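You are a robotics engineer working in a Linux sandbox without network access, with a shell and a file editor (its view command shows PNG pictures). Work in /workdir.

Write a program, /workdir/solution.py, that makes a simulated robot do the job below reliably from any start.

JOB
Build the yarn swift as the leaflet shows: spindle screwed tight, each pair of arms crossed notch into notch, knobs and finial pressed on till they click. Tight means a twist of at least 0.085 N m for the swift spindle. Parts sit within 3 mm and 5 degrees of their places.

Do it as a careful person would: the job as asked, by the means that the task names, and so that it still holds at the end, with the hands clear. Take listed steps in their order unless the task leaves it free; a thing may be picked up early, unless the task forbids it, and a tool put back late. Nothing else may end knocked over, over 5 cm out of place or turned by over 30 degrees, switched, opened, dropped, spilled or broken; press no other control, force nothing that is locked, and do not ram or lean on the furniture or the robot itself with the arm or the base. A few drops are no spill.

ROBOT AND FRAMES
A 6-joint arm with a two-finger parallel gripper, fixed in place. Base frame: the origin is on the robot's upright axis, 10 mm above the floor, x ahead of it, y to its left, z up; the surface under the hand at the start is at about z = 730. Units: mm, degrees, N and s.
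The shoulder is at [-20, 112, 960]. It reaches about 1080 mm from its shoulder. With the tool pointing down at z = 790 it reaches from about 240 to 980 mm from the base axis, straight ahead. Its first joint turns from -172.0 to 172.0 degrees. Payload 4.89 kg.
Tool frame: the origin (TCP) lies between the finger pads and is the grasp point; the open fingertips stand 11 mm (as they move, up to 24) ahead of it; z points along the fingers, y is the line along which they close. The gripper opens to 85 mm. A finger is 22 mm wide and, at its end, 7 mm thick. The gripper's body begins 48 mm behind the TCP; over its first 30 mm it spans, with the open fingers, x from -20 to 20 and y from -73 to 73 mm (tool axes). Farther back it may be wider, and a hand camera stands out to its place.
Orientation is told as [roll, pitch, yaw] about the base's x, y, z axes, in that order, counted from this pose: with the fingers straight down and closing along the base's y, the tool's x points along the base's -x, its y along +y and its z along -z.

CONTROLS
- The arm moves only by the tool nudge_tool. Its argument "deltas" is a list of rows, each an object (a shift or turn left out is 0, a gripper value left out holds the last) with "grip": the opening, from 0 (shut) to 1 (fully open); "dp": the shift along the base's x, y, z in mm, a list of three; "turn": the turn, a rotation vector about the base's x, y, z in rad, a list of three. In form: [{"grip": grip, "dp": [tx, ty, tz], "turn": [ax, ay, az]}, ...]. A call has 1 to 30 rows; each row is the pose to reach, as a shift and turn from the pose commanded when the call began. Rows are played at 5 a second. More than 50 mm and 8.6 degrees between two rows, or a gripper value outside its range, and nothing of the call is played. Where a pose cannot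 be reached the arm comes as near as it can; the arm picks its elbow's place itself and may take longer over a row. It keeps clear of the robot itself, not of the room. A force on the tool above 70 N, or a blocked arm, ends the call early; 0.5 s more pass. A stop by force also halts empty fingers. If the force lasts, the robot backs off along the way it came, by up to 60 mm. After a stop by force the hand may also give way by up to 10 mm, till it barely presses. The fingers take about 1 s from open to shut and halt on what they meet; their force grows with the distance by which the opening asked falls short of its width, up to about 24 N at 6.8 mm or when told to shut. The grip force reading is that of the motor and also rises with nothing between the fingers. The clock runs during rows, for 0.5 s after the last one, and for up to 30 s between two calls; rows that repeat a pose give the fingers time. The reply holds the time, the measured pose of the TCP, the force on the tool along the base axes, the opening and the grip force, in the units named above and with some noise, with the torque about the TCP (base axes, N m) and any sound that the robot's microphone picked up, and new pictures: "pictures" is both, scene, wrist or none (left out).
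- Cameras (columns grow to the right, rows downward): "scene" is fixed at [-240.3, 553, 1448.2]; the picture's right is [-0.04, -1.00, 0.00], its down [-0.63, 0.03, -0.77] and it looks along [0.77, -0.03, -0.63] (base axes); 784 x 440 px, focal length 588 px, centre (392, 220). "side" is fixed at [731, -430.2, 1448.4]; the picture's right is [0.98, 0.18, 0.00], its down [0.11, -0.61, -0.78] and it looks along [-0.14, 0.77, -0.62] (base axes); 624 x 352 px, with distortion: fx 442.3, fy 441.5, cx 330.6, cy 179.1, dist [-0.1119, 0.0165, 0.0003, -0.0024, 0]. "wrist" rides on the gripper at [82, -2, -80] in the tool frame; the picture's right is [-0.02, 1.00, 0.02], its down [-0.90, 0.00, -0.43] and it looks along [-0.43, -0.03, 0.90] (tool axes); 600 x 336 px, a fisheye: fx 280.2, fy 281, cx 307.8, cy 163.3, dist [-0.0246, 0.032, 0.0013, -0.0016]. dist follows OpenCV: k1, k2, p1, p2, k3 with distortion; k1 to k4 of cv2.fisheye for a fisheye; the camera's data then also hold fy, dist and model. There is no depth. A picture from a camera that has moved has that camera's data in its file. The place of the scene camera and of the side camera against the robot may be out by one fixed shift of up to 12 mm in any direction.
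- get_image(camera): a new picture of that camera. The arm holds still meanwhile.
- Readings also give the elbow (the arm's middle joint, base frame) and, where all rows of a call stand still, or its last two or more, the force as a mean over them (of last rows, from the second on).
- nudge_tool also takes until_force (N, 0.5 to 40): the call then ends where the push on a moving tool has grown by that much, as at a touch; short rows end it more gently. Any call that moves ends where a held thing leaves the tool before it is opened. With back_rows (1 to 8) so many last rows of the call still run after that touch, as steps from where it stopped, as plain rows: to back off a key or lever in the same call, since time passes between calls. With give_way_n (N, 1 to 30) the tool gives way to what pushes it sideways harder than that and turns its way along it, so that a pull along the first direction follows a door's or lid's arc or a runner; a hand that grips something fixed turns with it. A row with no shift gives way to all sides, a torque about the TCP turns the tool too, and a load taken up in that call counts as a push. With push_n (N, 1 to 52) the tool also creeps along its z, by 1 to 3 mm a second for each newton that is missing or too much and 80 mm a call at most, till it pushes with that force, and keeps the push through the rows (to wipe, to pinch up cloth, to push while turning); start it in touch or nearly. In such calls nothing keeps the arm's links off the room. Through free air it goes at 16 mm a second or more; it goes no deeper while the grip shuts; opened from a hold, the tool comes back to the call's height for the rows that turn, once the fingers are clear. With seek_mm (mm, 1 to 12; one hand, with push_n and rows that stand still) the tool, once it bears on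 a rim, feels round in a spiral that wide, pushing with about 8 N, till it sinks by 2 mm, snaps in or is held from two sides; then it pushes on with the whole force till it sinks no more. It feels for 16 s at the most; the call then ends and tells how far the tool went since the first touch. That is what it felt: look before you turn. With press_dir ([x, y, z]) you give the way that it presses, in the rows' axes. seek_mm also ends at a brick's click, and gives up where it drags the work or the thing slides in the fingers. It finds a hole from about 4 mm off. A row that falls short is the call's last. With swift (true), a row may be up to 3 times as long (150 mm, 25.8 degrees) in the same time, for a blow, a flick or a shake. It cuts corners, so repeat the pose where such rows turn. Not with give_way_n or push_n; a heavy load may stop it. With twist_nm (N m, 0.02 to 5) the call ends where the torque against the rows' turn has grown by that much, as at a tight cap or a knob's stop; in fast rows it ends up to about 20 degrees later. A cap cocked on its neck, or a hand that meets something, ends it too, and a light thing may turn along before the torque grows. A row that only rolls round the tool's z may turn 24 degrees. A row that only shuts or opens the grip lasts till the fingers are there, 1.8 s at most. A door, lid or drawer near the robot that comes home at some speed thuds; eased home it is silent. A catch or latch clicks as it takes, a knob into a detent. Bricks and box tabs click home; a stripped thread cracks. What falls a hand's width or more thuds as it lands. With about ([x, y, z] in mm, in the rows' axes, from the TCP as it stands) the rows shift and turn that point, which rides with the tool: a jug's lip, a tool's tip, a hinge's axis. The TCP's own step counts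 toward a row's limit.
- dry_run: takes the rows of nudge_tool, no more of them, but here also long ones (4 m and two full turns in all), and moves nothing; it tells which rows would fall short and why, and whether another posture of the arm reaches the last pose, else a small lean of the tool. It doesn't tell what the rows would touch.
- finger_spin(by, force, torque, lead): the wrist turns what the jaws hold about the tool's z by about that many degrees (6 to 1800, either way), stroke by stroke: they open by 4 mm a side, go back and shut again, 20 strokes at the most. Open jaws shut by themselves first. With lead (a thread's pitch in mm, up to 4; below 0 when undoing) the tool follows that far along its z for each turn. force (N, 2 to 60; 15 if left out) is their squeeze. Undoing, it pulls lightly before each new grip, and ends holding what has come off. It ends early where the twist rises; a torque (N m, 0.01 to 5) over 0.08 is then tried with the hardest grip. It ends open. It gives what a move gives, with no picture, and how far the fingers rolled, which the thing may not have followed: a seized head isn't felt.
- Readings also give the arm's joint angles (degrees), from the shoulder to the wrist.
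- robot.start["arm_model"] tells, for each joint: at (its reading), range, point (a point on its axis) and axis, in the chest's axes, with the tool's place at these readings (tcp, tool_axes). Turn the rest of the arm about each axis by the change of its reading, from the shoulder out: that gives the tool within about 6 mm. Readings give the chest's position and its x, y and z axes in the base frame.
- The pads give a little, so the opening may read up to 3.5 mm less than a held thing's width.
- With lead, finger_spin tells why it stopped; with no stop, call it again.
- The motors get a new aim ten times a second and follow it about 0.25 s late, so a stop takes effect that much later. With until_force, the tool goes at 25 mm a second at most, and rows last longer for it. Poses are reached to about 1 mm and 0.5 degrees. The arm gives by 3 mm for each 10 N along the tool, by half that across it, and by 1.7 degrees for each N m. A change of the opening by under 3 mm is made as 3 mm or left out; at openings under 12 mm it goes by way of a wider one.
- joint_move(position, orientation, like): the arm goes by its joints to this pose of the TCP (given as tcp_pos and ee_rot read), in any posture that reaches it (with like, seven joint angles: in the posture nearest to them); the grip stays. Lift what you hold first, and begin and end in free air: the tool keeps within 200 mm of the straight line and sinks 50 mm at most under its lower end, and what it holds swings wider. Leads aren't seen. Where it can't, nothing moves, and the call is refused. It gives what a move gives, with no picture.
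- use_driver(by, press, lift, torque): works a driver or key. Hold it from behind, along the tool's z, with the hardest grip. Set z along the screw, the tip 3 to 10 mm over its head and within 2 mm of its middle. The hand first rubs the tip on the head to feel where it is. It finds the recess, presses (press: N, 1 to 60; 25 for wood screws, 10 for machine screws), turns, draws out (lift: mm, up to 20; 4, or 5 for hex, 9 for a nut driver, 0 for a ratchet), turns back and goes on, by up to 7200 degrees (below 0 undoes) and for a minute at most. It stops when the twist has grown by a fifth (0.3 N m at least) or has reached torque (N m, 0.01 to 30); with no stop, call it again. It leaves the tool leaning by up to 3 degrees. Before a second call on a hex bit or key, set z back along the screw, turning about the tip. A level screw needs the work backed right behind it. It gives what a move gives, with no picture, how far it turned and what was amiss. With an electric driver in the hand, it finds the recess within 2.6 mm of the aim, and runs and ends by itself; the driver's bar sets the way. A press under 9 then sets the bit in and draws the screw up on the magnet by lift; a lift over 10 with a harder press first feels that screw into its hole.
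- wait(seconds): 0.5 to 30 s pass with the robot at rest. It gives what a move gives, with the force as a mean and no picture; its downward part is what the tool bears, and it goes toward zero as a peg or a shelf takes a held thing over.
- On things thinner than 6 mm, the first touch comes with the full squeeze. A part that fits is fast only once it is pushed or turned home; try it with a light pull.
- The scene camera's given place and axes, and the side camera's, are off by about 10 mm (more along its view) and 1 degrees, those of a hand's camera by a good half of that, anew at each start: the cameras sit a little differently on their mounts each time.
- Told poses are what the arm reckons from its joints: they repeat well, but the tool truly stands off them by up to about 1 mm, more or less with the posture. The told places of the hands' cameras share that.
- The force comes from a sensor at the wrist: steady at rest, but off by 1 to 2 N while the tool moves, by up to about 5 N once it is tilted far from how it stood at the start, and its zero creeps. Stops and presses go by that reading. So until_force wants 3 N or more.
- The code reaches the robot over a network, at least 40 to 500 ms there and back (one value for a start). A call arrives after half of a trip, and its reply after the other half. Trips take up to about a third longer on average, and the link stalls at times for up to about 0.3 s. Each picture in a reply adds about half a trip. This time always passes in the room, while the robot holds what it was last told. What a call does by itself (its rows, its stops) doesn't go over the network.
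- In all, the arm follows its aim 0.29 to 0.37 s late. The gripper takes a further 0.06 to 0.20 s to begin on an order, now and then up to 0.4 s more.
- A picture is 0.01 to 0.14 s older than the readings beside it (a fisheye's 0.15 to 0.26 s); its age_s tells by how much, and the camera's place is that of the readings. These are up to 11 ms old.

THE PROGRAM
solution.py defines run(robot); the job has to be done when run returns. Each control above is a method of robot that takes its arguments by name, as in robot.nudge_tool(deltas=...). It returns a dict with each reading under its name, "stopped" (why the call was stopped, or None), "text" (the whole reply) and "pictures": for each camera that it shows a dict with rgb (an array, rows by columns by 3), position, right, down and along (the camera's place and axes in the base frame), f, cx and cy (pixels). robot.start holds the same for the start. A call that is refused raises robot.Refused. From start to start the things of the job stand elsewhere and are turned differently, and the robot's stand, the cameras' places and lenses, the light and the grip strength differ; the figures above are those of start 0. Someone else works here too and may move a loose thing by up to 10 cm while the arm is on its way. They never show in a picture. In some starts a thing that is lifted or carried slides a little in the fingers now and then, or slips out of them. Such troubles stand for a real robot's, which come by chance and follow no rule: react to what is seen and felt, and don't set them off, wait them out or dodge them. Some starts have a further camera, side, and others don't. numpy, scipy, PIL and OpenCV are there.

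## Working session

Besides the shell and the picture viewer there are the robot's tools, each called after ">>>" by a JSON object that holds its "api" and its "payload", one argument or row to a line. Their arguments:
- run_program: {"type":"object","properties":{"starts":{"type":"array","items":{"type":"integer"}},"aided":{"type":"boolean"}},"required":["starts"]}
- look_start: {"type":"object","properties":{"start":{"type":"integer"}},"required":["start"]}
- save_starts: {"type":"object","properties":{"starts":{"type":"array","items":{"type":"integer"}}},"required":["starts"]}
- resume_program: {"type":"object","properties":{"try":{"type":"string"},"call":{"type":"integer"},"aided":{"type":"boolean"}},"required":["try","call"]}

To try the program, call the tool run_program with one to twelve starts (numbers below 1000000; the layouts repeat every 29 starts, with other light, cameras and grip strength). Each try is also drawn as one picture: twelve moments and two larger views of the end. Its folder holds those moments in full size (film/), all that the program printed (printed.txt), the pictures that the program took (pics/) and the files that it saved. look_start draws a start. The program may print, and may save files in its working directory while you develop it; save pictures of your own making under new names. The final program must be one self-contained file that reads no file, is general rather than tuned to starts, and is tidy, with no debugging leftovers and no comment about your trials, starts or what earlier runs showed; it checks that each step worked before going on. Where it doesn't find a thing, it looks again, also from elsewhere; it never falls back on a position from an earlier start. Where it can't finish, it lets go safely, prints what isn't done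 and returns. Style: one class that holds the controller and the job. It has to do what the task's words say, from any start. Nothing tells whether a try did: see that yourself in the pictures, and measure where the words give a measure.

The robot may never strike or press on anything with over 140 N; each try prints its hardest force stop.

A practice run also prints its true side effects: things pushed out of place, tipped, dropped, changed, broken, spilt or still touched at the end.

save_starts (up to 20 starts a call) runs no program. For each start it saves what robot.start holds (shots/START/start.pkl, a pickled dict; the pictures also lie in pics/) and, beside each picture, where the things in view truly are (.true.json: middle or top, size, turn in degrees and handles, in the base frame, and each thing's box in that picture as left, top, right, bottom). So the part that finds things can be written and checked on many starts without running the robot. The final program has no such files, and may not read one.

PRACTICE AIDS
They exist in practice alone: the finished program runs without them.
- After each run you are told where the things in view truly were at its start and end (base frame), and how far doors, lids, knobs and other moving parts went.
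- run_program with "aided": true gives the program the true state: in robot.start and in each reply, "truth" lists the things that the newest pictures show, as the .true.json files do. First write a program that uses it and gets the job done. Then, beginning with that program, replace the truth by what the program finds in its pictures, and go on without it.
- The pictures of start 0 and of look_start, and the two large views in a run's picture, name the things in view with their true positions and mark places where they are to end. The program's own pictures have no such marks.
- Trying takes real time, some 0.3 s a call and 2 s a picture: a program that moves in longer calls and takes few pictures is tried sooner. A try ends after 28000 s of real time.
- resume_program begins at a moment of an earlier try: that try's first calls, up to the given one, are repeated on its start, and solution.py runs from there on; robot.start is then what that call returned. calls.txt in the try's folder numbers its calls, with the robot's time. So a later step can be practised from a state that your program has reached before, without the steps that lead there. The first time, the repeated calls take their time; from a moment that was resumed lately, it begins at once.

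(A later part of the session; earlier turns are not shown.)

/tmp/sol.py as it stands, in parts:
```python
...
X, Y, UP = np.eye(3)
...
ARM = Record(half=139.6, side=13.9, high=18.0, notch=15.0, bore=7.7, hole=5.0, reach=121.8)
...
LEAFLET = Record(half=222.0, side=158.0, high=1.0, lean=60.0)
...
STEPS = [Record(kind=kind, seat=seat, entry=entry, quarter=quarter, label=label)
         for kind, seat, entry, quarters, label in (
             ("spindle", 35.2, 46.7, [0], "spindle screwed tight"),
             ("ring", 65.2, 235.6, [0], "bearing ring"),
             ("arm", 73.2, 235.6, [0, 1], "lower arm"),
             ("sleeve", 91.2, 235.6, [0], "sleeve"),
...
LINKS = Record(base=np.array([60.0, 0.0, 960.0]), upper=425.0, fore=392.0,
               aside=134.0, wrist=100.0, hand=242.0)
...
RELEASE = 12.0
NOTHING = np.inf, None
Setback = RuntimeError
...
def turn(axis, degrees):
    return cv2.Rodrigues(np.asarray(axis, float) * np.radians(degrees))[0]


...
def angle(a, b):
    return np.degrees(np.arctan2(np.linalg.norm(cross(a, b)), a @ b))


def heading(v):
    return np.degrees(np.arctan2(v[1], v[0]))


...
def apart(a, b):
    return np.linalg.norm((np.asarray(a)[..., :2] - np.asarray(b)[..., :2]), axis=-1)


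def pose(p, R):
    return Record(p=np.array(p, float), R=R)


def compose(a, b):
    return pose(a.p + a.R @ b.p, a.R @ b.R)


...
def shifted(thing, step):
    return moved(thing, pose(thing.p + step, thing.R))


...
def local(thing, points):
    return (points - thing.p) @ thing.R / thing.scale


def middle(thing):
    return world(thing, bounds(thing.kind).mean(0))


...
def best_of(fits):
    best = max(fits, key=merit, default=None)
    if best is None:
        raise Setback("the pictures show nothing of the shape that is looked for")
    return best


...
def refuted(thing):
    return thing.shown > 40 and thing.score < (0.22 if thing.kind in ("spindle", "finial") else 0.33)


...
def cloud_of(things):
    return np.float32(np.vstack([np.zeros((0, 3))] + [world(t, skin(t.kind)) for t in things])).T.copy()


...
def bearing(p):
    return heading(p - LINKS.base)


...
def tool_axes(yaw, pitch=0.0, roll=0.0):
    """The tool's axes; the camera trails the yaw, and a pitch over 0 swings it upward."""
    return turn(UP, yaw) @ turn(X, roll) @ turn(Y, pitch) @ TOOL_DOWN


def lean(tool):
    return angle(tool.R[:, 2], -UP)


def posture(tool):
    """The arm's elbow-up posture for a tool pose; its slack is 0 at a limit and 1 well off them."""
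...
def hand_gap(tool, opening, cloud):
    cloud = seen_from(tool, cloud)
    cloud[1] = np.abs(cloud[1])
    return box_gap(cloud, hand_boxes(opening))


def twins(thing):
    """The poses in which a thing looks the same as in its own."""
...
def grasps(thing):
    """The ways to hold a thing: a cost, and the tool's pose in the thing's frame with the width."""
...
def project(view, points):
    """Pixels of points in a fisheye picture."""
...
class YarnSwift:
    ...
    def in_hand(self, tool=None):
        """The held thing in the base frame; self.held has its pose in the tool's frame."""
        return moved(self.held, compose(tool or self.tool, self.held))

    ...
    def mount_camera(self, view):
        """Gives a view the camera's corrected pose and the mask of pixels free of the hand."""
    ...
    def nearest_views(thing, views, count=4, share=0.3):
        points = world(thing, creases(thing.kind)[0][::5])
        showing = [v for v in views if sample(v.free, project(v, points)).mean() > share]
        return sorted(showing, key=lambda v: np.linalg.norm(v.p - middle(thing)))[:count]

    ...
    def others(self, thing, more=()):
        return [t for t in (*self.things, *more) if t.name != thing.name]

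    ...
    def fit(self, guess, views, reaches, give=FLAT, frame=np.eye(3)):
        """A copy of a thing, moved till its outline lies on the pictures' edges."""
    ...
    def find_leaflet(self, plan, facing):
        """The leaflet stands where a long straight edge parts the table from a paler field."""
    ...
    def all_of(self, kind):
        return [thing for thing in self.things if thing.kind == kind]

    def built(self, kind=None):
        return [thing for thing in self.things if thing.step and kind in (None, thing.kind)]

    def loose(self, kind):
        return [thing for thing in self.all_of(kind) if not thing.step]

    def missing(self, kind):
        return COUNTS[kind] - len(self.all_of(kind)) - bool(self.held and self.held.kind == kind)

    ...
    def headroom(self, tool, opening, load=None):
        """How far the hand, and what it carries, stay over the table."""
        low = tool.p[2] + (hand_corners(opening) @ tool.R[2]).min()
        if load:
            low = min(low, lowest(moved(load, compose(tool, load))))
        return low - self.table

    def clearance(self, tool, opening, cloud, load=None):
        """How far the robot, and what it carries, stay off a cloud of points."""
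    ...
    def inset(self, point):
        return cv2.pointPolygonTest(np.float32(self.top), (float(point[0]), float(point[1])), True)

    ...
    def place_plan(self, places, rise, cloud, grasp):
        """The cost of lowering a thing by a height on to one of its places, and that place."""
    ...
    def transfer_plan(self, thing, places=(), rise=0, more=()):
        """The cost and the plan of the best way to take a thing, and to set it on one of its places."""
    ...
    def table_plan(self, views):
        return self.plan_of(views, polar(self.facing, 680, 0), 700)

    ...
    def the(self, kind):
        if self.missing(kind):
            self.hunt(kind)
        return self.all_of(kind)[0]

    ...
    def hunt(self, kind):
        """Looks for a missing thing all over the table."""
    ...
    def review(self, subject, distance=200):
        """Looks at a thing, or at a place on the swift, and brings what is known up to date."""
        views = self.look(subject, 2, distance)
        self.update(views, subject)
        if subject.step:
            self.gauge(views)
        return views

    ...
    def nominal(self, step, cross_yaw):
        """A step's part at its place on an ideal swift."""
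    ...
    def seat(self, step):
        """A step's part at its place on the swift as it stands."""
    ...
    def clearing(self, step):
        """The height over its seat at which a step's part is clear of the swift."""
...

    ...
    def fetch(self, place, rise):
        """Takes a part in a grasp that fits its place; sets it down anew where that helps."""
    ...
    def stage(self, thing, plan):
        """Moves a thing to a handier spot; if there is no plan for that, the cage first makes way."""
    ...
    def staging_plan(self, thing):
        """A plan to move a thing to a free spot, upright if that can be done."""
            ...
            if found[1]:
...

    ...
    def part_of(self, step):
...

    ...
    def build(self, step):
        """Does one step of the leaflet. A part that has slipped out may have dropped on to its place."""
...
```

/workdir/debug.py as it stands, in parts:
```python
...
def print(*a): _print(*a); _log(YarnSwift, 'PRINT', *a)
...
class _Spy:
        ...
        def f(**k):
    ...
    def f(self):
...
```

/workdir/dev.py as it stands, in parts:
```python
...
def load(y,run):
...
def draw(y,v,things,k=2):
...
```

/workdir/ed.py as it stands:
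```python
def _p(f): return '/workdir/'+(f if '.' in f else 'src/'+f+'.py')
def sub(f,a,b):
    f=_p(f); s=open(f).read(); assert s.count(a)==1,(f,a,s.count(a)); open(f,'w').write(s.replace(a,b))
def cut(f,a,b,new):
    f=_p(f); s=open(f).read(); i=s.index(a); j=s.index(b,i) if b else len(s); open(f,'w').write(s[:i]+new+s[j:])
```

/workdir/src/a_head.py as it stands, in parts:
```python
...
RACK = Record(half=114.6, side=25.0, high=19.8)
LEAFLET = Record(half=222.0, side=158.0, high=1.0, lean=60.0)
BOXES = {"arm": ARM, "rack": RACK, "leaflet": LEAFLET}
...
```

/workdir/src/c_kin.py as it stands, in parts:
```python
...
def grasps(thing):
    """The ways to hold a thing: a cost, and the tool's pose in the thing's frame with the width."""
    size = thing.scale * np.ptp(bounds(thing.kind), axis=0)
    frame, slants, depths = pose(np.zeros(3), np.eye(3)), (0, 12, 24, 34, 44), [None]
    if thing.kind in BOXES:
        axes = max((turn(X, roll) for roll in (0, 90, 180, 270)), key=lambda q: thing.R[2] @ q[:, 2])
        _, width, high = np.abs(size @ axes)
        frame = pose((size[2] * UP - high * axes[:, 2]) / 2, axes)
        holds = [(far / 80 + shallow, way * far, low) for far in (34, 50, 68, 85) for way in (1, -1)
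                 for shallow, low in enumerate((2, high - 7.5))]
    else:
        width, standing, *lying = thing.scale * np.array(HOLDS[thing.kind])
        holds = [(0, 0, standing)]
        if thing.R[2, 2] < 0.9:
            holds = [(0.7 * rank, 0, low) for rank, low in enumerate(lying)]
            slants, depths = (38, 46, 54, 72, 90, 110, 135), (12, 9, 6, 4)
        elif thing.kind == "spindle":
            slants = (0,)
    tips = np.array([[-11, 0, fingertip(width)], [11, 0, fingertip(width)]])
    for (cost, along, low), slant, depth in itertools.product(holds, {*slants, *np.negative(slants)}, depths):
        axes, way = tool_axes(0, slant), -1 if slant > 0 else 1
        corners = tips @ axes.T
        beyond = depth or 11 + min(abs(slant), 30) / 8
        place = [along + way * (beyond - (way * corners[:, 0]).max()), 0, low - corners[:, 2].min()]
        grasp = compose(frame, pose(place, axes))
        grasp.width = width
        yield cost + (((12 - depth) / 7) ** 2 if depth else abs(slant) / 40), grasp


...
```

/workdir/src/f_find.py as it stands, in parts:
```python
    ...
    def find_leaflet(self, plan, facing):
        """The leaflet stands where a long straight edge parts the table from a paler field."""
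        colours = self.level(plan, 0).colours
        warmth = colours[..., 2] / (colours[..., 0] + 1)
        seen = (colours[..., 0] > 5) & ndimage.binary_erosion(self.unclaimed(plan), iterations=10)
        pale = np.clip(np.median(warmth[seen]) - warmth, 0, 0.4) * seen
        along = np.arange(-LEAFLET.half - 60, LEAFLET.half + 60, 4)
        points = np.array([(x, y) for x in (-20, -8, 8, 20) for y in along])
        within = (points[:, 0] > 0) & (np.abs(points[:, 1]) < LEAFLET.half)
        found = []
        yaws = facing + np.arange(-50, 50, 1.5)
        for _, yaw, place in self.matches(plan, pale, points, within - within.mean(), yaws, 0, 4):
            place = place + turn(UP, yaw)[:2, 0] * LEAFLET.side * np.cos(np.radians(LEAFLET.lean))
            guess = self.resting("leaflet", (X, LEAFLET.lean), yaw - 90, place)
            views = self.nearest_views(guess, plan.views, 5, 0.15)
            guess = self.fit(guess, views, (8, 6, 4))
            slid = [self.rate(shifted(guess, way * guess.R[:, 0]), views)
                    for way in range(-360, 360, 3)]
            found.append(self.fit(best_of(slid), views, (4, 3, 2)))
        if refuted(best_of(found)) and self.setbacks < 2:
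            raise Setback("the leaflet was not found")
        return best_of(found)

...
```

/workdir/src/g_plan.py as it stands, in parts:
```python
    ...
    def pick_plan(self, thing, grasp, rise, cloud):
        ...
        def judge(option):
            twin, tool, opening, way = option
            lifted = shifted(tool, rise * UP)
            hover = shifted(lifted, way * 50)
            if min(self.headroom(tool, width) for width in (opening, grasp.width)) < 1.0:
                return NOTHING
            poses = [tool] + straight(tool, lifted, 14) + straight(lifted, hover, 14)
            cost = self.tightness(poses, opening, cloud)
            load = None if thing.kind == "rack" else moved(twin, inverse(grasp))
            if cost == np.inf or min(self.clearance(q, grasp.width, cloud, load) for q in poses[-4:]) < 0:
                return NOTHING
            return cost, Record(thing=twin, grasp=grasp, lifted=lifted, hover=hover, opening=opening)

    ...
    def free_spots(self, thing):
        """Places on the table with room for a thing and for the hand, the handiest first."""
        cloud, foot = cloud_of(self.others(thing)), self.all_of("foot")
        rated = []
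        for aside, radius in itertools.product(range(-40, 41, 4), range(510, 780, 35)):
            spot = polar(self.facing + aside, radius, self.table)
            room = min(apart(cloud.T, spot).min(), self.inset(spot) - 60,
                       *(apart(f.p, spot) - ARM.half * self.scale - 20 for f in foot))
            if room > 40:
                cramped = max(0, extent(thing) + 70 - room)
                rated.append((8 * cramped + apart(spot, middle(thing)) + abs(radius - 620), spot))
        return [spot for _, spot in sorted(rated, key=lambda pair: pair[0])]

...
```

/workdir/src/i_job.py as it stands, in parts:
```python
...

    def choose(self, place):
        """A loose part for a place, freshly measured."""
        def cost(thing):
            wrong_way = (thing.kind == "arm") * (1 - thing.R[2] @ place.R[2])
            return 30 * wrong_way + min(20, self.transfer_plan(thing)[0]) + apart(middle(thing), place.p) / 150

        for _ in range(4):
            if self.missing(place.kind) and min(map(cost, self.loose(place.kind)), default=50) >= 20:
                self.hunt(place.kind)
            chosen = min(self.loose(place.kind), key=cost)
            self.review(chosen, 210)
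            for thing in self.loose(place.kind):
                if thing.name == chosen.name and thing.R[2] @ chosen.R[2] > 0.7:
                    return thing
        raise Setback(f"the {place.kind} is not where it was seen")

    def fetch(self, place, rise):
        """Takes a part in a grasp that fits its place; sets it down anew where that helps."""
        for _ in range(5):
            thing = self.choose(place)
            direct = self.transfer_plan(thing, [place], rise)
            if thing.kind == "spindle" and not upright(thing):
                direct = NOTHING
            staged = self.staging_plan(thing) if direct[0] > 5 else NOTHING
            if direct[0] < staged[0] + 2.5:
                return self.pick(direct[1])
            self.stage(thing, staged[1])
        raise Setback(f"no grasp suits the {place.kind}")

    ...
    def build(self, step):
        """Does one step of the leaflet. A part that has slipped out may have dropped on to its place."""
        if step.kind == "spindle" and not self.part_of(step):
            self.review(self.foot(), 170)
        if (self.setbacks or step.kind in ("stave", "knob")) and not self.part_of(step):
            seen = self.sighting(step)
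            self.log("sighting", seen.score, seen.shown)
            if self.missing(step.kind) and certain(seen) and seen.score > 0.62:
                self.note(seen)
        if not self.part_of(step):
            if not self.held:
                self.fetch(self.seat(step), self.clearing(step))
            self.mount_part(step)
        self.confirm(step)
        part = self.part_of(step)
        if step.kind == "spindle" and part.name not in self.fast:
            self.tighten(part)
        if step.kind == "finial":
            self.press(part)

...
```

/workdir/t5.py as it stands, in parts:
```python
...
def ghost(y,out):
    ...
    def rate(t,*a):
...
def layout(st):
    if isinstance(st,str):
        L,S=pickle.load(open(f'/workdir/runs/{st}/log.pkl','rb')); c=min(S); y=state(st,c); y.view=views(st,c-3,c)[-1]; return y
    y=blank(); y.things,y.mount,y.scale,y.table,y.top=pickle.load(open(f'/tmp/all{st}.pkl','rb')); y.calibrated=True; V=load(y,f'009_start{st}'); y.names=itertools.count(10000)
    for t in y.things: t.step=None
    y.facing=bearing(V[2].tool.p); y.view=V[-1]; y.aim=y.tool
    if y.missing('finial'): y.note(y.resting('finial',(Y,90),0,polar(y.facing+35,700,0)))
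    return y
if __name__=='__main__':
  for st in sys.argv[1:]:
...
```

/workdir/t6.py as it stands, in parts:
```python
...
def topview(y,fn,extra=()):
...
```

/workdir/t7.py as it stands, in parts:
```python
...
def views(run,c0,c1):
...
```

View /tmp/a.png

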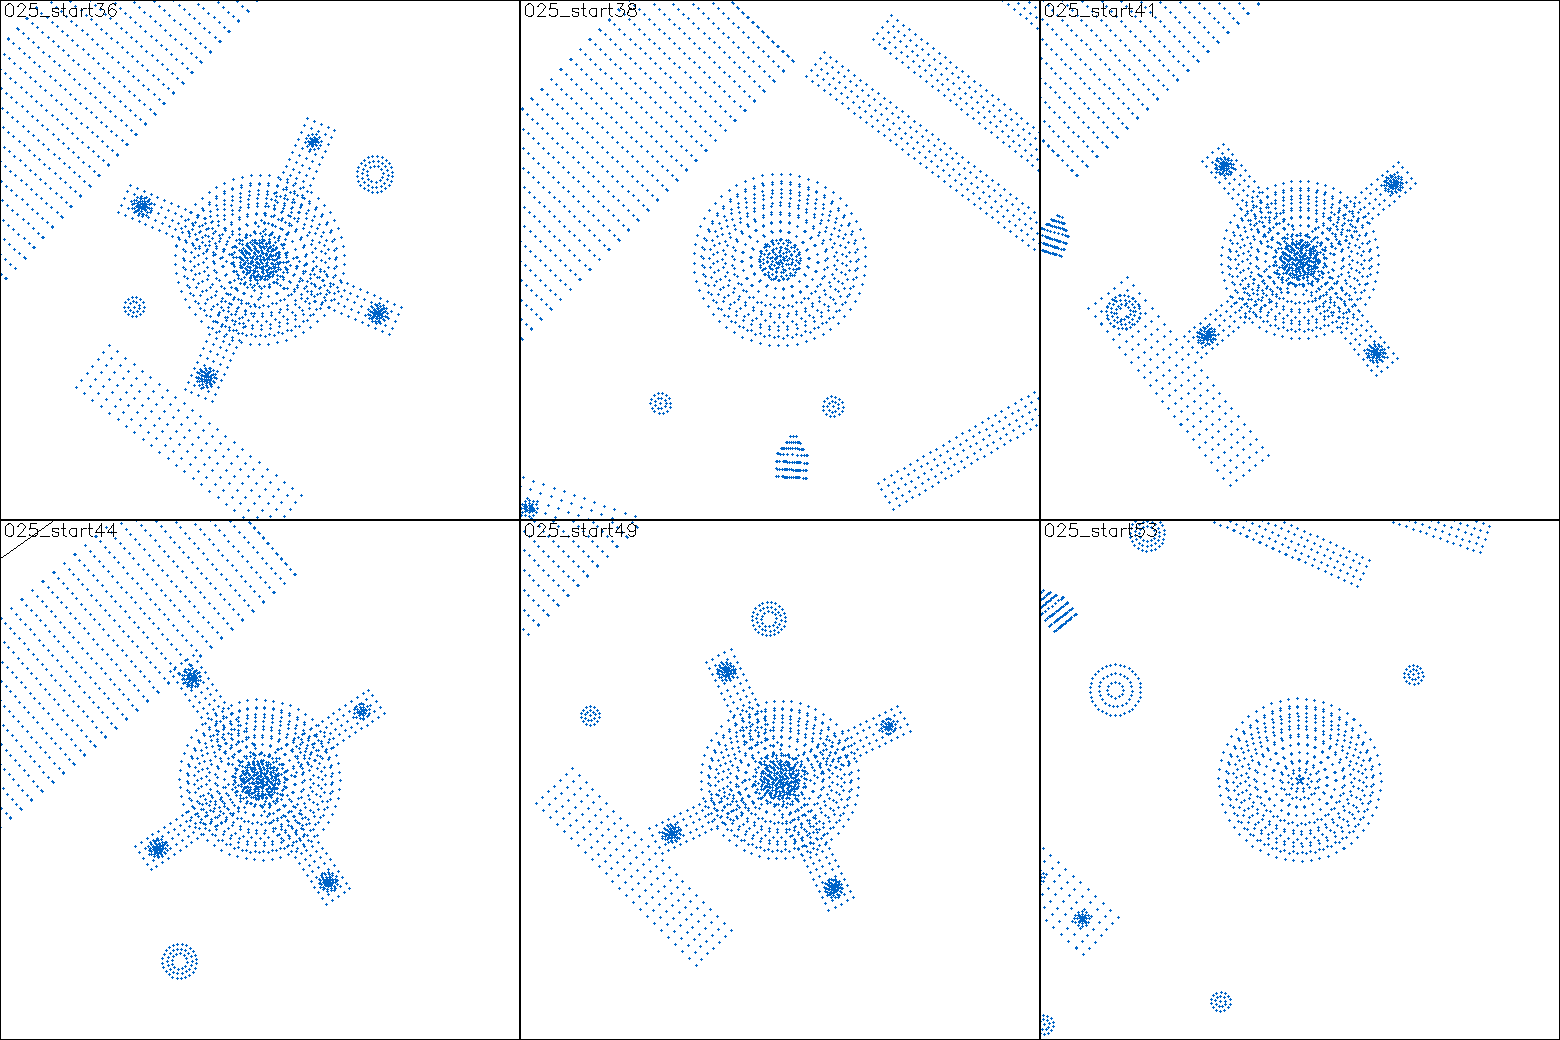

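```bash
cd /workdir && cat > t12.py <<'EOF'
from t5 import *
def prep(st):
    y=layout(st); out=[]; ghost(y,out); y.out=out; return y
y=prep('025_start44')
for t in y.loose('knob'): print(t.p,apart(t.p,LINKS.base),y.inset(t.p),y.transfer_plan(t)[0])
topview(y,'/tmp/t1.png')
y=prep('025_start53'); y.cross_yaw=0
topview(y,'/tmp/t2.png')
try: y.build(STEPS[0])
except Setback as e:
    import traceback; tb=e.__traceback__
    while tb.tb_next: tb=tb.tb_next
    L=tb.tb_frame.f_locals
    for end in L['ends']: print(end.tool.p,end.at,end.gap,sum(end.free.values()),len(end.free),posture(end.tool).slack)
    topview(y,'/tmp/t2.png',[y.in_hand(e.tool) for e in L['ends']])
y=prep('025_start38'); y.cross_yaw=0; y.build(STEPS[0]); s=y.seat(STEPS[1]); r=y.loose('ring')[0]
cloud=cloud_of(y.others(r))
for c,g in grasps(r):
    tool=compose(s,g); print(round(lean(tool)),g.p,y.place_plan([s],y.clearing(STEPS[1]),cloud,g)[0],min(hand_gap(shifted(tool,h*UP),g.width+RELEASE,cloud_of(y.built())) for h in range(0,170,5)))
cv2.imwrite('/tmp/a.png',cv2.resize(np.hstack([cv2.imread('/tmp/t1.png'),cv2.imread('/tmp/t2.png')]),None,fx=.75,fy=.75,interpolation=cv2.INTER_AREA))
EOF
python3 t12.py
```

```text
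[705.96 833.17 745.24] 1054.2454762428113 145.17687354036818 inf
[642.26 652.17 745.2 ] 874.2691330759841 312.22182891333443 0.003752250155266942
[618.73 604.15 745.22] 822.9076751955945 359.25545651829344 0.003020921658310846
[497.8  417.31 745.24] 604.8266701111746 324.01346830737475 0.001732542263716841
[456.84 864.94 813.3 ] [ 65.35 951.64 813.3  -12.69   0.74  -0.31] 0.06798326969146729 0 35 1
[ 99.65 734.42 838.82] [ 86.91 735.49 838.82  74.59  -0.2   -0.92] 0.8000000000000002 0 0 1
0 [ 0.    0.   22.13] inf -8.42041015625
34 [ 5.78  0.   24.79] inf -8.42041015625
24 [-4.35  0.   24.84] inf -8.42041015625
12 [ 2.5   0.   23.97] inf -8.42041015625
44 [ 7.33  0.   24.04] inf -8.42041015625
12 [-2.5   0.   23.97] inf -8.42041015625
44 [-7.33  0.   24.04] 0.6708960723356591 12.838581085205078
24 [ 4.35  0.   24.84] inf -8.42041015625
34 [-5.78  0.   24.79] inf 0.4529845118522644
```

View /tmp/a.png

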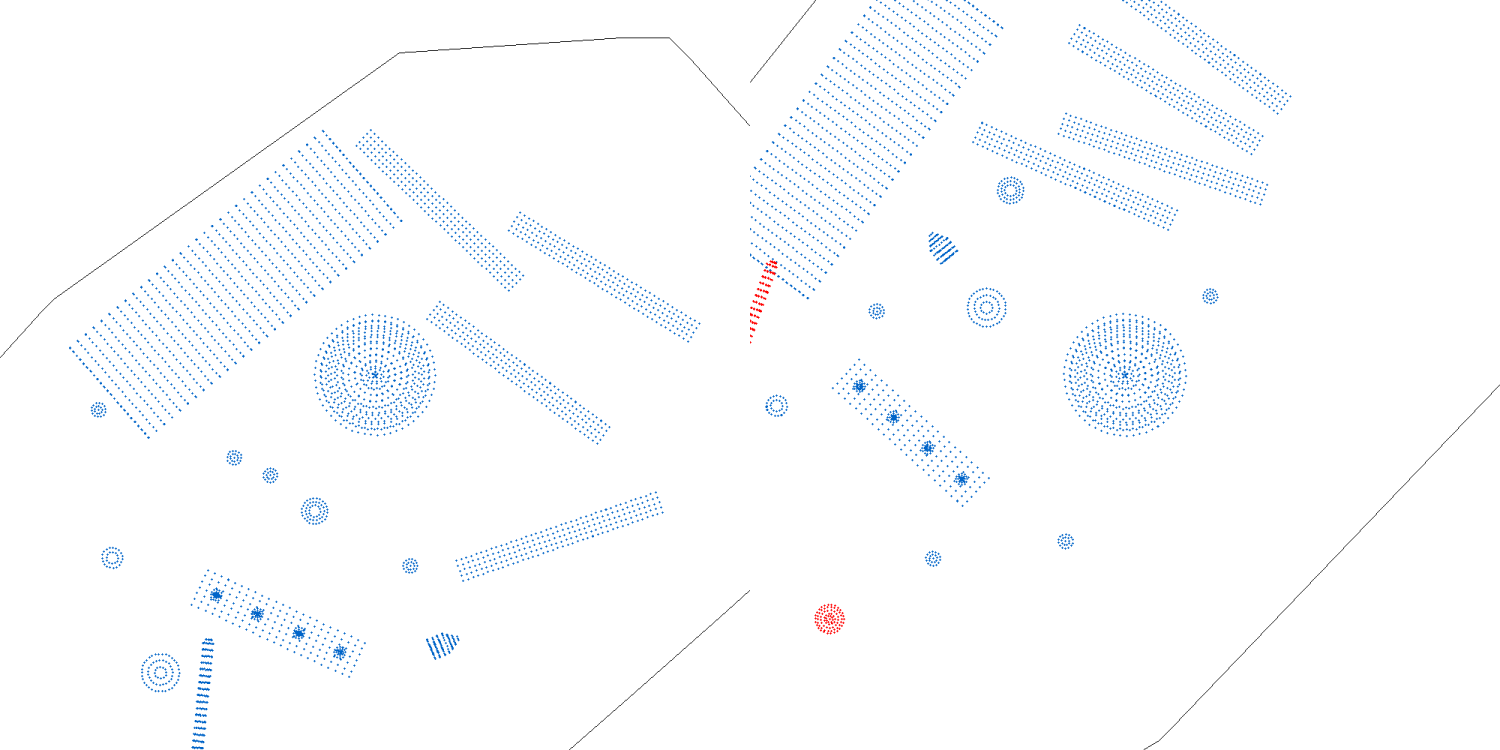

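```bash
cd /workdir && cat > t12.py <<'EOF'
from t5 import *
ims=[]
for run,kind in (('025_start44','knob'),('025_start53','spindle')):
    y=layout(run); V=views(run,0,60)
    for v in V: y.mount_camera(v)
    t=max(y.loose(kind),key=lambda t:apart(t.p,LINKS.base))
    W=y.nearest_views(t,V,3)
    row=[]
    for v in W[:2]:
        u=project(v,middle(t))*2.5
        row.append(cv2.getRectSubPix(draw(y,v,[t]+y.all_of('leaflet'),2.5),(440,440),(float(u[0]),float(u[1]))))
    row.append(cv2.imread(f'/workdir/runs/{run}/pics/000_scene.png')); ims.append(np.hstack(row))
cv2.imwrite('/tmp/a.png',np.vstack(ims))
EOF
python3 t12.py
```

```text
(no output)
```

View /tmp/a.png

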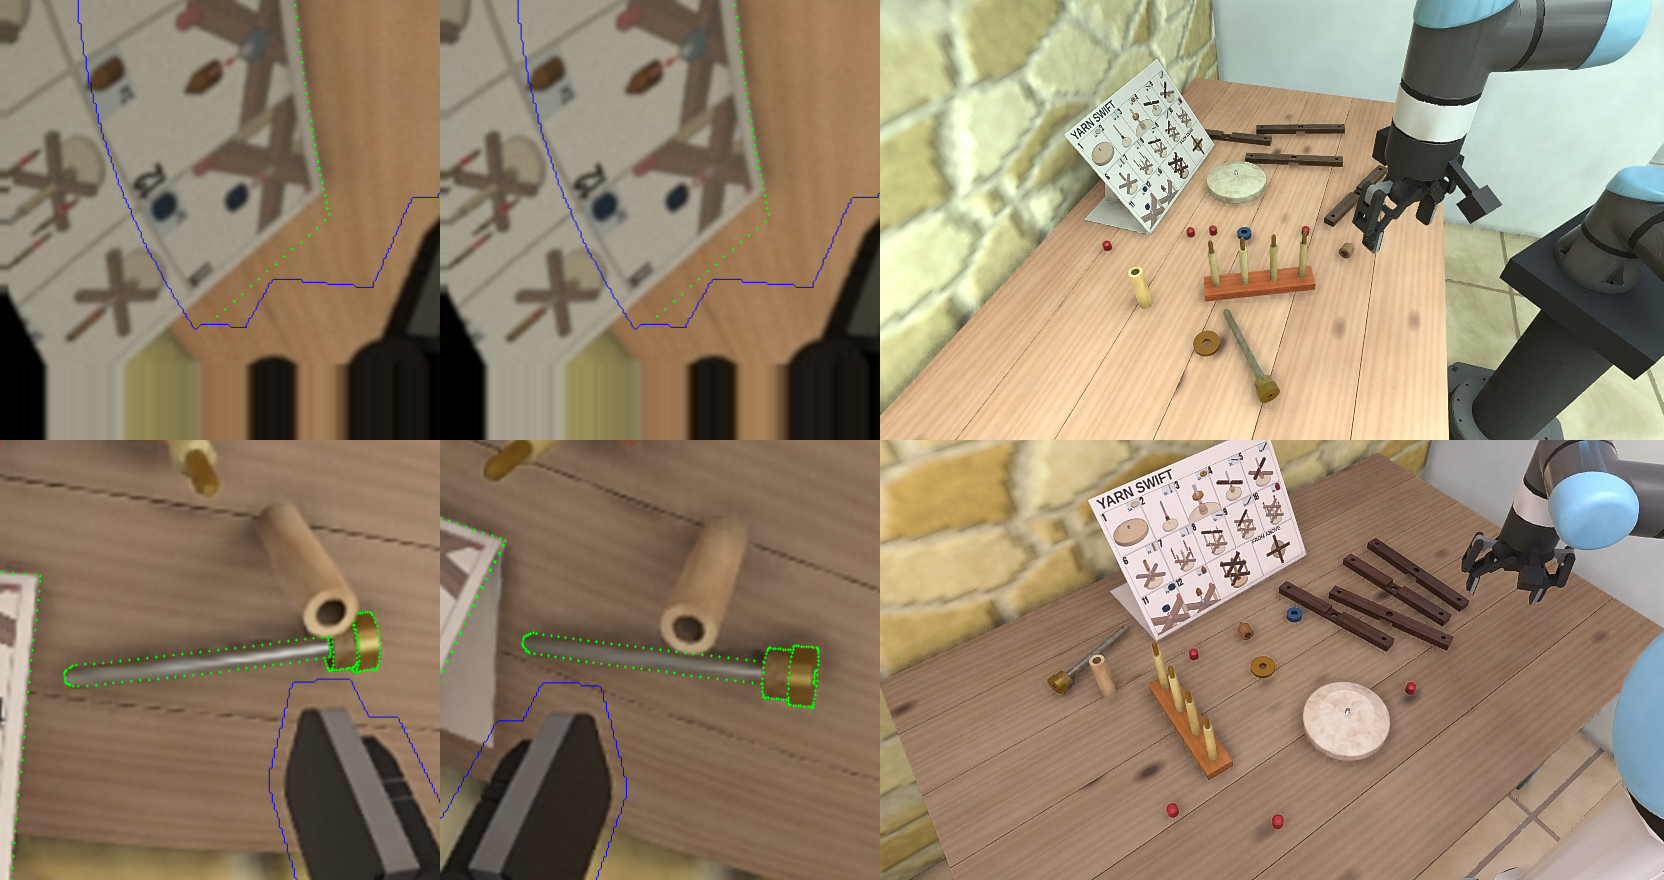

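```bash
cd /workdir && cat > t12.py <<'EOF'
from t5 import *
for run in sys.argv[1:]:
    y=layout(run); V=views(run,0,50)
    for v in V: y.mount_camera(v)
    L=y.all_of('leaflet')[0]; W=y.nearest_views(L,V,10,.15); F=[]
    for s in np.arange(.86,1.12,.02):
        for way in (-1,0,1):
            g=shifted(L,(s-1)*LEAFLET.side*L.R[:,1]+way*(s-1)*LEAFLET.half*L.R[:,0]); g.scale=s
            F.append(y.fit(g,W,(6,4,3,2),(20,20,.5,10,.1,10),turn(UP,heading(L.R[:,0]))))
    b=best_of(F); print(run,round(y.scale,3),'was %.2f'%y.rate(L,W).score,'now %.2f scale %.2f lean %.1f'%(b.score,b.scale,angle(b.R[:,2],UP)),flush=True)
EOF
export OMP_NUM_THREADS=1 OPENBLAS_NUM_THREADS=1; (python3 t12.py 025_start{33,35,36,38,41,44} 024_start21 > /tmp/o1 2>&1 &  python3 t12.py 025_start{49,52,53,54,55,57} 024_start17 > /tmp/o2 2>&1; wait); cat /tmp/o1 /tmp/o2
```

```text
025_start33 0.95 was 0.69 now 0.82 scale 0.90 lean 59.4
025_start35 0.959 was 0.76 now 0.83 scale 0.98 lean 59.6
025_start36 1.063 was 0.56 now 0.80 scale 0.92 lean 59.3
025_start38 1.08 was 0.54 now 0.76 scale 0.92 lean 58.9
025_start41 0.989 was 0.69 now 0.74 scale 1.04 lean 60.1
025_start44 1.007 was 0.66 now 0.70 scale 0.92 lean 57.9
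024_start21 1.031 was 0.13 now 0.14 scale 1.02 lean 59.7
025_start49 0.991 was 0.75 now 0.87 scale 0.98 lean 58.5
025_start52 1.071 was 0.64 now 0.79 scale 0.90 lean 58.8
025_start53 1.02 was 0.65 now 0.80 scale 0.98 lean 56.8
025_start54 1.018 was 0.61 now 0.81 scale 0.90 lean 56.9
025_start55 0.988 was 0.64 now 0.80 scale 0.88 lean 57.7
025_start57 1.041 was 0.66 now 0.72 scale 0.98 lean 58.8
024_start17 1.034 was 0.71 now 0.78 scale 0.86 lean 59.3
```

```bash
cd /workdir && cat > /tmp/e.py <<'EOF'
import sys; sys.path.insert(0,'/workdir')
from ed import *
sub('a_head','LEAFLET = Record(half=222.0, side=158.0, high=1.0, lean=60.0)','LEAFLET = Record(half=211.0, side=150.0, high=1.0, lean=59.0)')
sub('f_find','''        if refuted(best_of(found)) and self.setbacks < 2:
            raise Setback("the leaflet was not found")
        return best_of(found)''','''        rough = best_of(found)
        views = self.nearest_views(rough, plan.views, 8, 0.15)
        found = []
        for growth, way in itertools.product(np.arange(-0.12, 0.14, 0.025), (-1, 0, 1)):
            guess = shifted(rough, growth * rough.R @ [way * LEAFLET.half, LEAFLET.side, 0])
            guess.scale += growth
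            found.append(self.fit(guess, views, (6, 4, 3, 2)))
        if refuted(best_of(found)) and self.setbacks < 2:
            raise Setback("the leaflet was not found")
        return best_of(found)''')
sub('c_kin','(0, 12, 24, 34, 44), [None]','(0, 12, 24, 34, 39, 46, 54), [None]')
sub('g_plan','''            if cost == np.inf or min(self.clearance(q, grasp.width, cloud, load) for q in poses[-4:]) < 0:
                return NOTHING
            return cost, Record''','''            gaps = [self.clearance(q, grasp.width, cloud, load) for q in poses[-4:] if cost < np.inf]
            if min(gaps, default=-1) < 0:
                return NOTHING
            cost += max(0, 8 - gaps[-1]) / 2
            return cost, Record''')
sub('g_plan','''            room = min(apart(cloud.T, spot).min(), self.inset(spot) - 60,
                       *(apart(f.p, spot) - ARM.half * self.scale - 20 for f in foot))''','''            wrist = posture(pose(spot, tool_axes(bearing(spot)))).limbs[1][:2]
            room = min(apart(cloud.T, spot).min(), self.inset(spot) - 60,
                       *(apart(f.p, [spot, *wrist]).min() - ARM.half * self.scale - 20 for f in foot))''')
cut('i_job','    def choose(self, place):','    def fetch(','''    def cost_later(self, thing):
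        """The cost of taking a thing once the whole cage stands."""
        return self.transfer_plan(thing, more=[self.nominal(step, self.cross_yaw) for step in STEPS
                                               if not self.part_of(step)])[0]

    def measure(self, thing):
        """A loose thing as a fresh look shows it, as a list; empty if it is gone or lies another way."""
        self.review(thing, 210)
        return [seen for seen in self.loose(thing.kind) if seen.name == thing.name and seen.R[2] @ thing.R[2] > 0.7]

    def choose(self, place):
        """A loose part for a place, freshly measured; first one that will be harder to take later."""
        def cost(thing):
            wrong_way = (thing.kind == "arm") * (1 - thing.R[2] @ place.R[2])
            return (30 * wrong_way + min(30, 2 * self.transfer_plan(thing)[0]) - min(10, self.cost_later(thing))
                    + apart(middle(thing), place.p) / 150)

        for _ in range(4):
            if self.missing(place.kind) and min(map(cost, self.loose(place.kind)), default=50) >= 20:
                self.hunt(place.kind)
            for thing in self.measure(min(self.loose(place.kind), key=cost)):
                return thing
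        raise Setback(f"the {place.kind} is not where it was seen")

    def make_room(self):
        """Moves those small parts to free spots which the cage would shut in."""
        for thing in self.loose("knob") + self.loose("collar") + self.loose("finial"):
            later = self.cost_later(thing)
            if later > 3.5 and self.transfer_plan(thing)[0] < min(later - 2, 6 + len(self.built()) / 2):
                for seen in self.measure(thing):
                    self.stage(seen, self.staging_plan(seen)[1])

''')
sub('i_job','''            if not self.held:
                self.fetch(self.seat(step), self.clearing(step))''','''            if not self.held and self.setbacks < 4 and len(self.built("arm")) < 4:
                self.make_room()
            if not self.held:
                self.fetch(self.seat(step), self.clearing(step))''')
sub('t5.py',"y.view=views(st,c-3,c)[-1]; return y","""y.view=views(st,c-3,c)[-1]
        if not os.path.exists(f'/tmp/leaf{st}.pkl'):
            V=views(st,c-51,c); y.setbacks=0; y.things=[t for t in y.things if t.kind!='leaflet']
            for v in V: y.mount_camera(v)
            pickle.dump(y.find_leaflet(y.table_plan(V),y.facing),open(f'/tmp/leaf{st}.pkl','wb'))
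        y.things=[t for t in y.things if t.kind!='leaflet']+[pickle.load(open(f'/tmp/leaf{st}.pkl','rb'))]; y.things[-1].name=-1
        return y""")
EOF
python3 /tmp/e.py; export OMP_NUM_THREADS=1 OPENBLAS_NUM_THREADS=1; (timeout 570 python3 t5.py 025_start{36,38,41} > /tmp/o1 2>&1 &  timeout 570 python3 t5.py 025_start{44,49,53} > /tmp/o2 2>&1; wait); cat /tmp/o1 /tmp/o2
```

```text
025_start36 44 r799 yaw 9 (12s) kn:0/0 fi:19/20 sp:39/54 sp:0/0 ri:38/39 ar:0/0g5 ar:0/0g4 sl:11/12 st:12/12 st:0/0 st:0/0 st:0/0 ar:0/0 ar:0/0 kn:24/24 kn:0/0 kn:0/0 kn:0/0 | co:39/39 fi:44/46 ra:0/0 slid46/15 P0 P0 P0 P0 ra:0/0 slid46/15 fi:12/11 | co:39/39 fi:0/0 P0
025_start38 71 r794 yaw -45 (7s) kn:24/24 sp:39/54 sp:0/0 ri:38/39 ar:0/0 ar:0/0 sl:12/12 st:11/12 st:0/0 st:12/12 st:0/0 ar:0/0 ar:0/0 kn:11/12 kn:24/24 kn:12/12 kn:0/0 | co:0/0 fi:19/20 fi:44/46 ra:11/11 slid100/61 P0 P0 P0 P0 ra:11/11 slid100/61 fi:0/0 | co:0/0 fi:0/0 P0
025_start41 36 r707 yaw -27 (4s) fi:19/20 sp:39/53 sp:0/0 ri:39/39 ar:0/0 ar:0/0 sl:0/0 st:0/0 st:0/0 st:0/0 st:0/0 ar:0/0 ar:0/0 kn:0/0 kn:0/0 kn:11/12 kn:24/24 | co:12/12 fi:36/54 ra:12/12 slid40/26 P0 P0 P0 P0 ra:0/0 slid40/26 fi:12/12 | co:12/12 fi:0/0 P0
025_start44 19 r833 yaw 0 (3s) sp:39/54 sp:0/0 ri:38/39 ar:12/12 ar:0/0 sl:11/12 st:23/24 st:0/0 st:0/0 st:0/0 ar:0/0 ar:0/0 kn:24/24 kn:0/0 kn:12/12 SHOVE FAIL the hand can't get at the knob
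025_start49 57 r706 yaw -36 (12s) kn:0/0 sp:3/3 sp:47/46 sp:0/0 ri:38/39 ar:0/0 ar:0/0 sl:0/0 st:0/0 st:0/0 st:0/0 st:0/0 ar:12/12 ar:0/0 kn:0/0 kn:0/0 kn:11/12 kn:0/0 | co:23/24 fi:44/46 ra:11/11 slid33/51 P0 P0 P0 P0 ra:11/11 slid33/51 fi:0/0 | co:0/0 fi:0/0 P0
025_start53 29 r516 yaw -45 (3s) sp:45/54 sp:0/0 ri:38/39 ar:0/0 ar:0/0 sl:0/0 st:0/0 st:0/0 st:0/0 st:0/0 ar:0/0 ar:0/0 kn:11/12 kn:0/0 kn:0/0 kn:0/0 | co:0/0 fi:0/0 fi:36/54 ra:11/11 slid150/0 P0 P0 P0 P0 ra:11/11 slid150/0 fi:0/0 | co:0/0 fi:0/0 P0
```

```bash
cd /workdir && cat > t12.py <<'EOF'
from t5 import *
y=layout('025_start44'); out=[]; ghost(y,out)
t=max(y.loose('knob'),key=lambda t:apart(t.p,LINKS.base)); L=y.the('leaflet'); print(L.scale,L.score,local(L,t.p)*L.scale,L.scale*LEAFLET.half)
cloud=cloud_of(y.others(t)); 
R=[]
for c,g in grasps(t):
    for tw in twins(t):
        q=compose(tw,g); a=posture(q)
        if a.slack>-0.4: R.append((round(a.slack,2),round(lean(q)),round(heading(q.R[:,2])),round(hand_gap(q,g.width+4,cloud_of([L])),1),round(hand_gap(q,g.width+4,cloud),1),round(y.clearance(q,g.width+4,cloud),1),round(y.headroom(q,g.width+4),1),round(min(min(p[2],b[2])-r for p,b,r in a.limbs)-y.table)))
for r in sorted(R,key=lambda r:(r[1],r[2])): print(*r)
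S=pickle.load(open('/workdir/shots/15/start.pkl','rb')); print(S['arm_model'])
EOF
python3 t12.py
```

```text
Traceback (most recent call last):
  File "/workdir/t12.py", line 3, in <module>
    t=max(y.loose('knob'),key=lambda t:apart(t.p,LINKS.base)); L=y.the('leaflet'); print(L.scale,L.score,local(L,t.p)*L.scale,L.scale*LEAFLET.half)
                                                                 ~~~~~^^^^^^^^^^^
  File "/tmp/sol.py", line 1333, in the
    if self.missing(kind):
       ~~~~~~~~~~~~^^^^^^
  File "/tmp/sol.py", line 1042, in missing
    return COUNTS[kind] - len(self.all_of(kind)) - bool(self.held and self.held.kind == kind)
           ~~~~~~^^^^^^
KeyError: 'leaflet'
```

```bash
cd /workdir && sed -i "s/y.the('leaflet')/y.all_of('leaflet')[0]/" t12.py && python3 t12.py | cut -c1-1200
```

```text
0.955 0.725857415439068 [-269.09 -105.06  -59.06] 201.505
-0.34 34 54 -7.6 -7.6 -inf 2.4 102
-0.34 34 54 -7.6 -7.6 -inf 2.4 102
-0.39 39 30 11.6 11.6 -inf 2.3 81
-0.39 39 30 11.6 11.6 -inf 2.3 81
-0.32 39 42 -0.8 -0.8 -inf 2.3 79
0.07 39 42 -0.8 -0.8 -0.8 2.3 79
-0.11 39 54 -7.6 -7.6 -inf 2.3 80
0.24 39 54 -7.6 -7.6 -7.6 2.3 80
0.09 39 66 -17.1 -17.1 -17.1 2.3 84
0.09 39 66 -17.1 -17.1 -17.1 2.3 84
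-0.36 39 78 -17.2 -17.2 -inf 2.3 91
-0.36 39 78 -17.2 -17.2 -inf 2.3 91
0.02 46 30 12.2 12.2 -37.1 2.3 49
0.11 46 30 12.2 12.2 -37.1 -2.2 49
-0.32 46 42 3.5 3.5 -inf 2.3 47
0.64 46 42 3.5 3.5 -8.2 -2.2 47
-0.14 46 54 -5.8 -5.8 -inf 2.3 48
0.83 46 54 -5.8 -5.8 -5.8 -2.2 48
0.22 46 66 -13.7 -13.7 -13.7 2.3 52
0.67 46 66 -13.7 -13.7 -13.7 -2.2 52
0.19 46 78 -18.2 -18.2 -18.2 2.3 59
0.19 46 78 -18.2 -18.2 -18.2 -2.2 59
0.35 54 30 12.9 12.9 -47.1 -20.5 10
-0.04 54 30 12.9 12.9 -47.1 2.3 10
0.95 54 42 5.5 5.5 -11.6 -20.5 8
-0.33 54 42 5.5 5.5 -inf 2.3 8
1 54 54 -4.9 -4.9 -4.9 -20.5 9
-0.17 54 54 -4.9 -4.9 -inf 2.3 9
0.99 54 66 -13.7 -13.7 -13.7 -20.5 12
0.14 54 66 -13.7 -13.7 -13.7 2.3 12
0.46 54 78 -18.7 -18.7 -18.7 -20.5 19
0.46 54 78 -18.7 -18.7 -18.7 2.3 19
-0.36 54 90 -18.0 -18.0 -inf -20.5 32
-0.36 54 90 -18.0 -18.0 -inf 2.3 32
{'at': [4.55, 0.16, 0.0, 101.08, 101.26, 89.99, 4.52], 'range': [[-170.0, 170.0], [-95.0, 112.0], [0.0, 0.0], [2.0, 164.0], [-66.0, 273.0], [-170.0, 170.0], [-175.0, 175.0]], 'point': [[60.0, 0.0, 0.0], [49.1, 137.6, 0.0], [49.1, 137.6, 0.0], [60.6, 7.1, 425.0], [443.9, 37.6, 348.6], [433.8, 164.2, 348.6], [533.5, 172.1, 248.6]], 'axis': [[0.0, 0.0, 1.0], [-0.0793, 0.9969, 0.0], [0.0, 0.0, 0.0], [-0.0793, 0.9969, 0.0], [0.0793, -0.9969, 0.0], [-0.9969, -0.0793, -0.0003], [0.0003, 0.0003, -1.0]], 'slides': [False, False, False, False, False, False, False], 'tcp': [533.6, 172.2, 106.6], 'tool_axes': [[-1.0, -0.0005, -0.0003], [-0.0005, 1.0, 0.0003], [0.0003, 0.0003, -1.0]]}
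```

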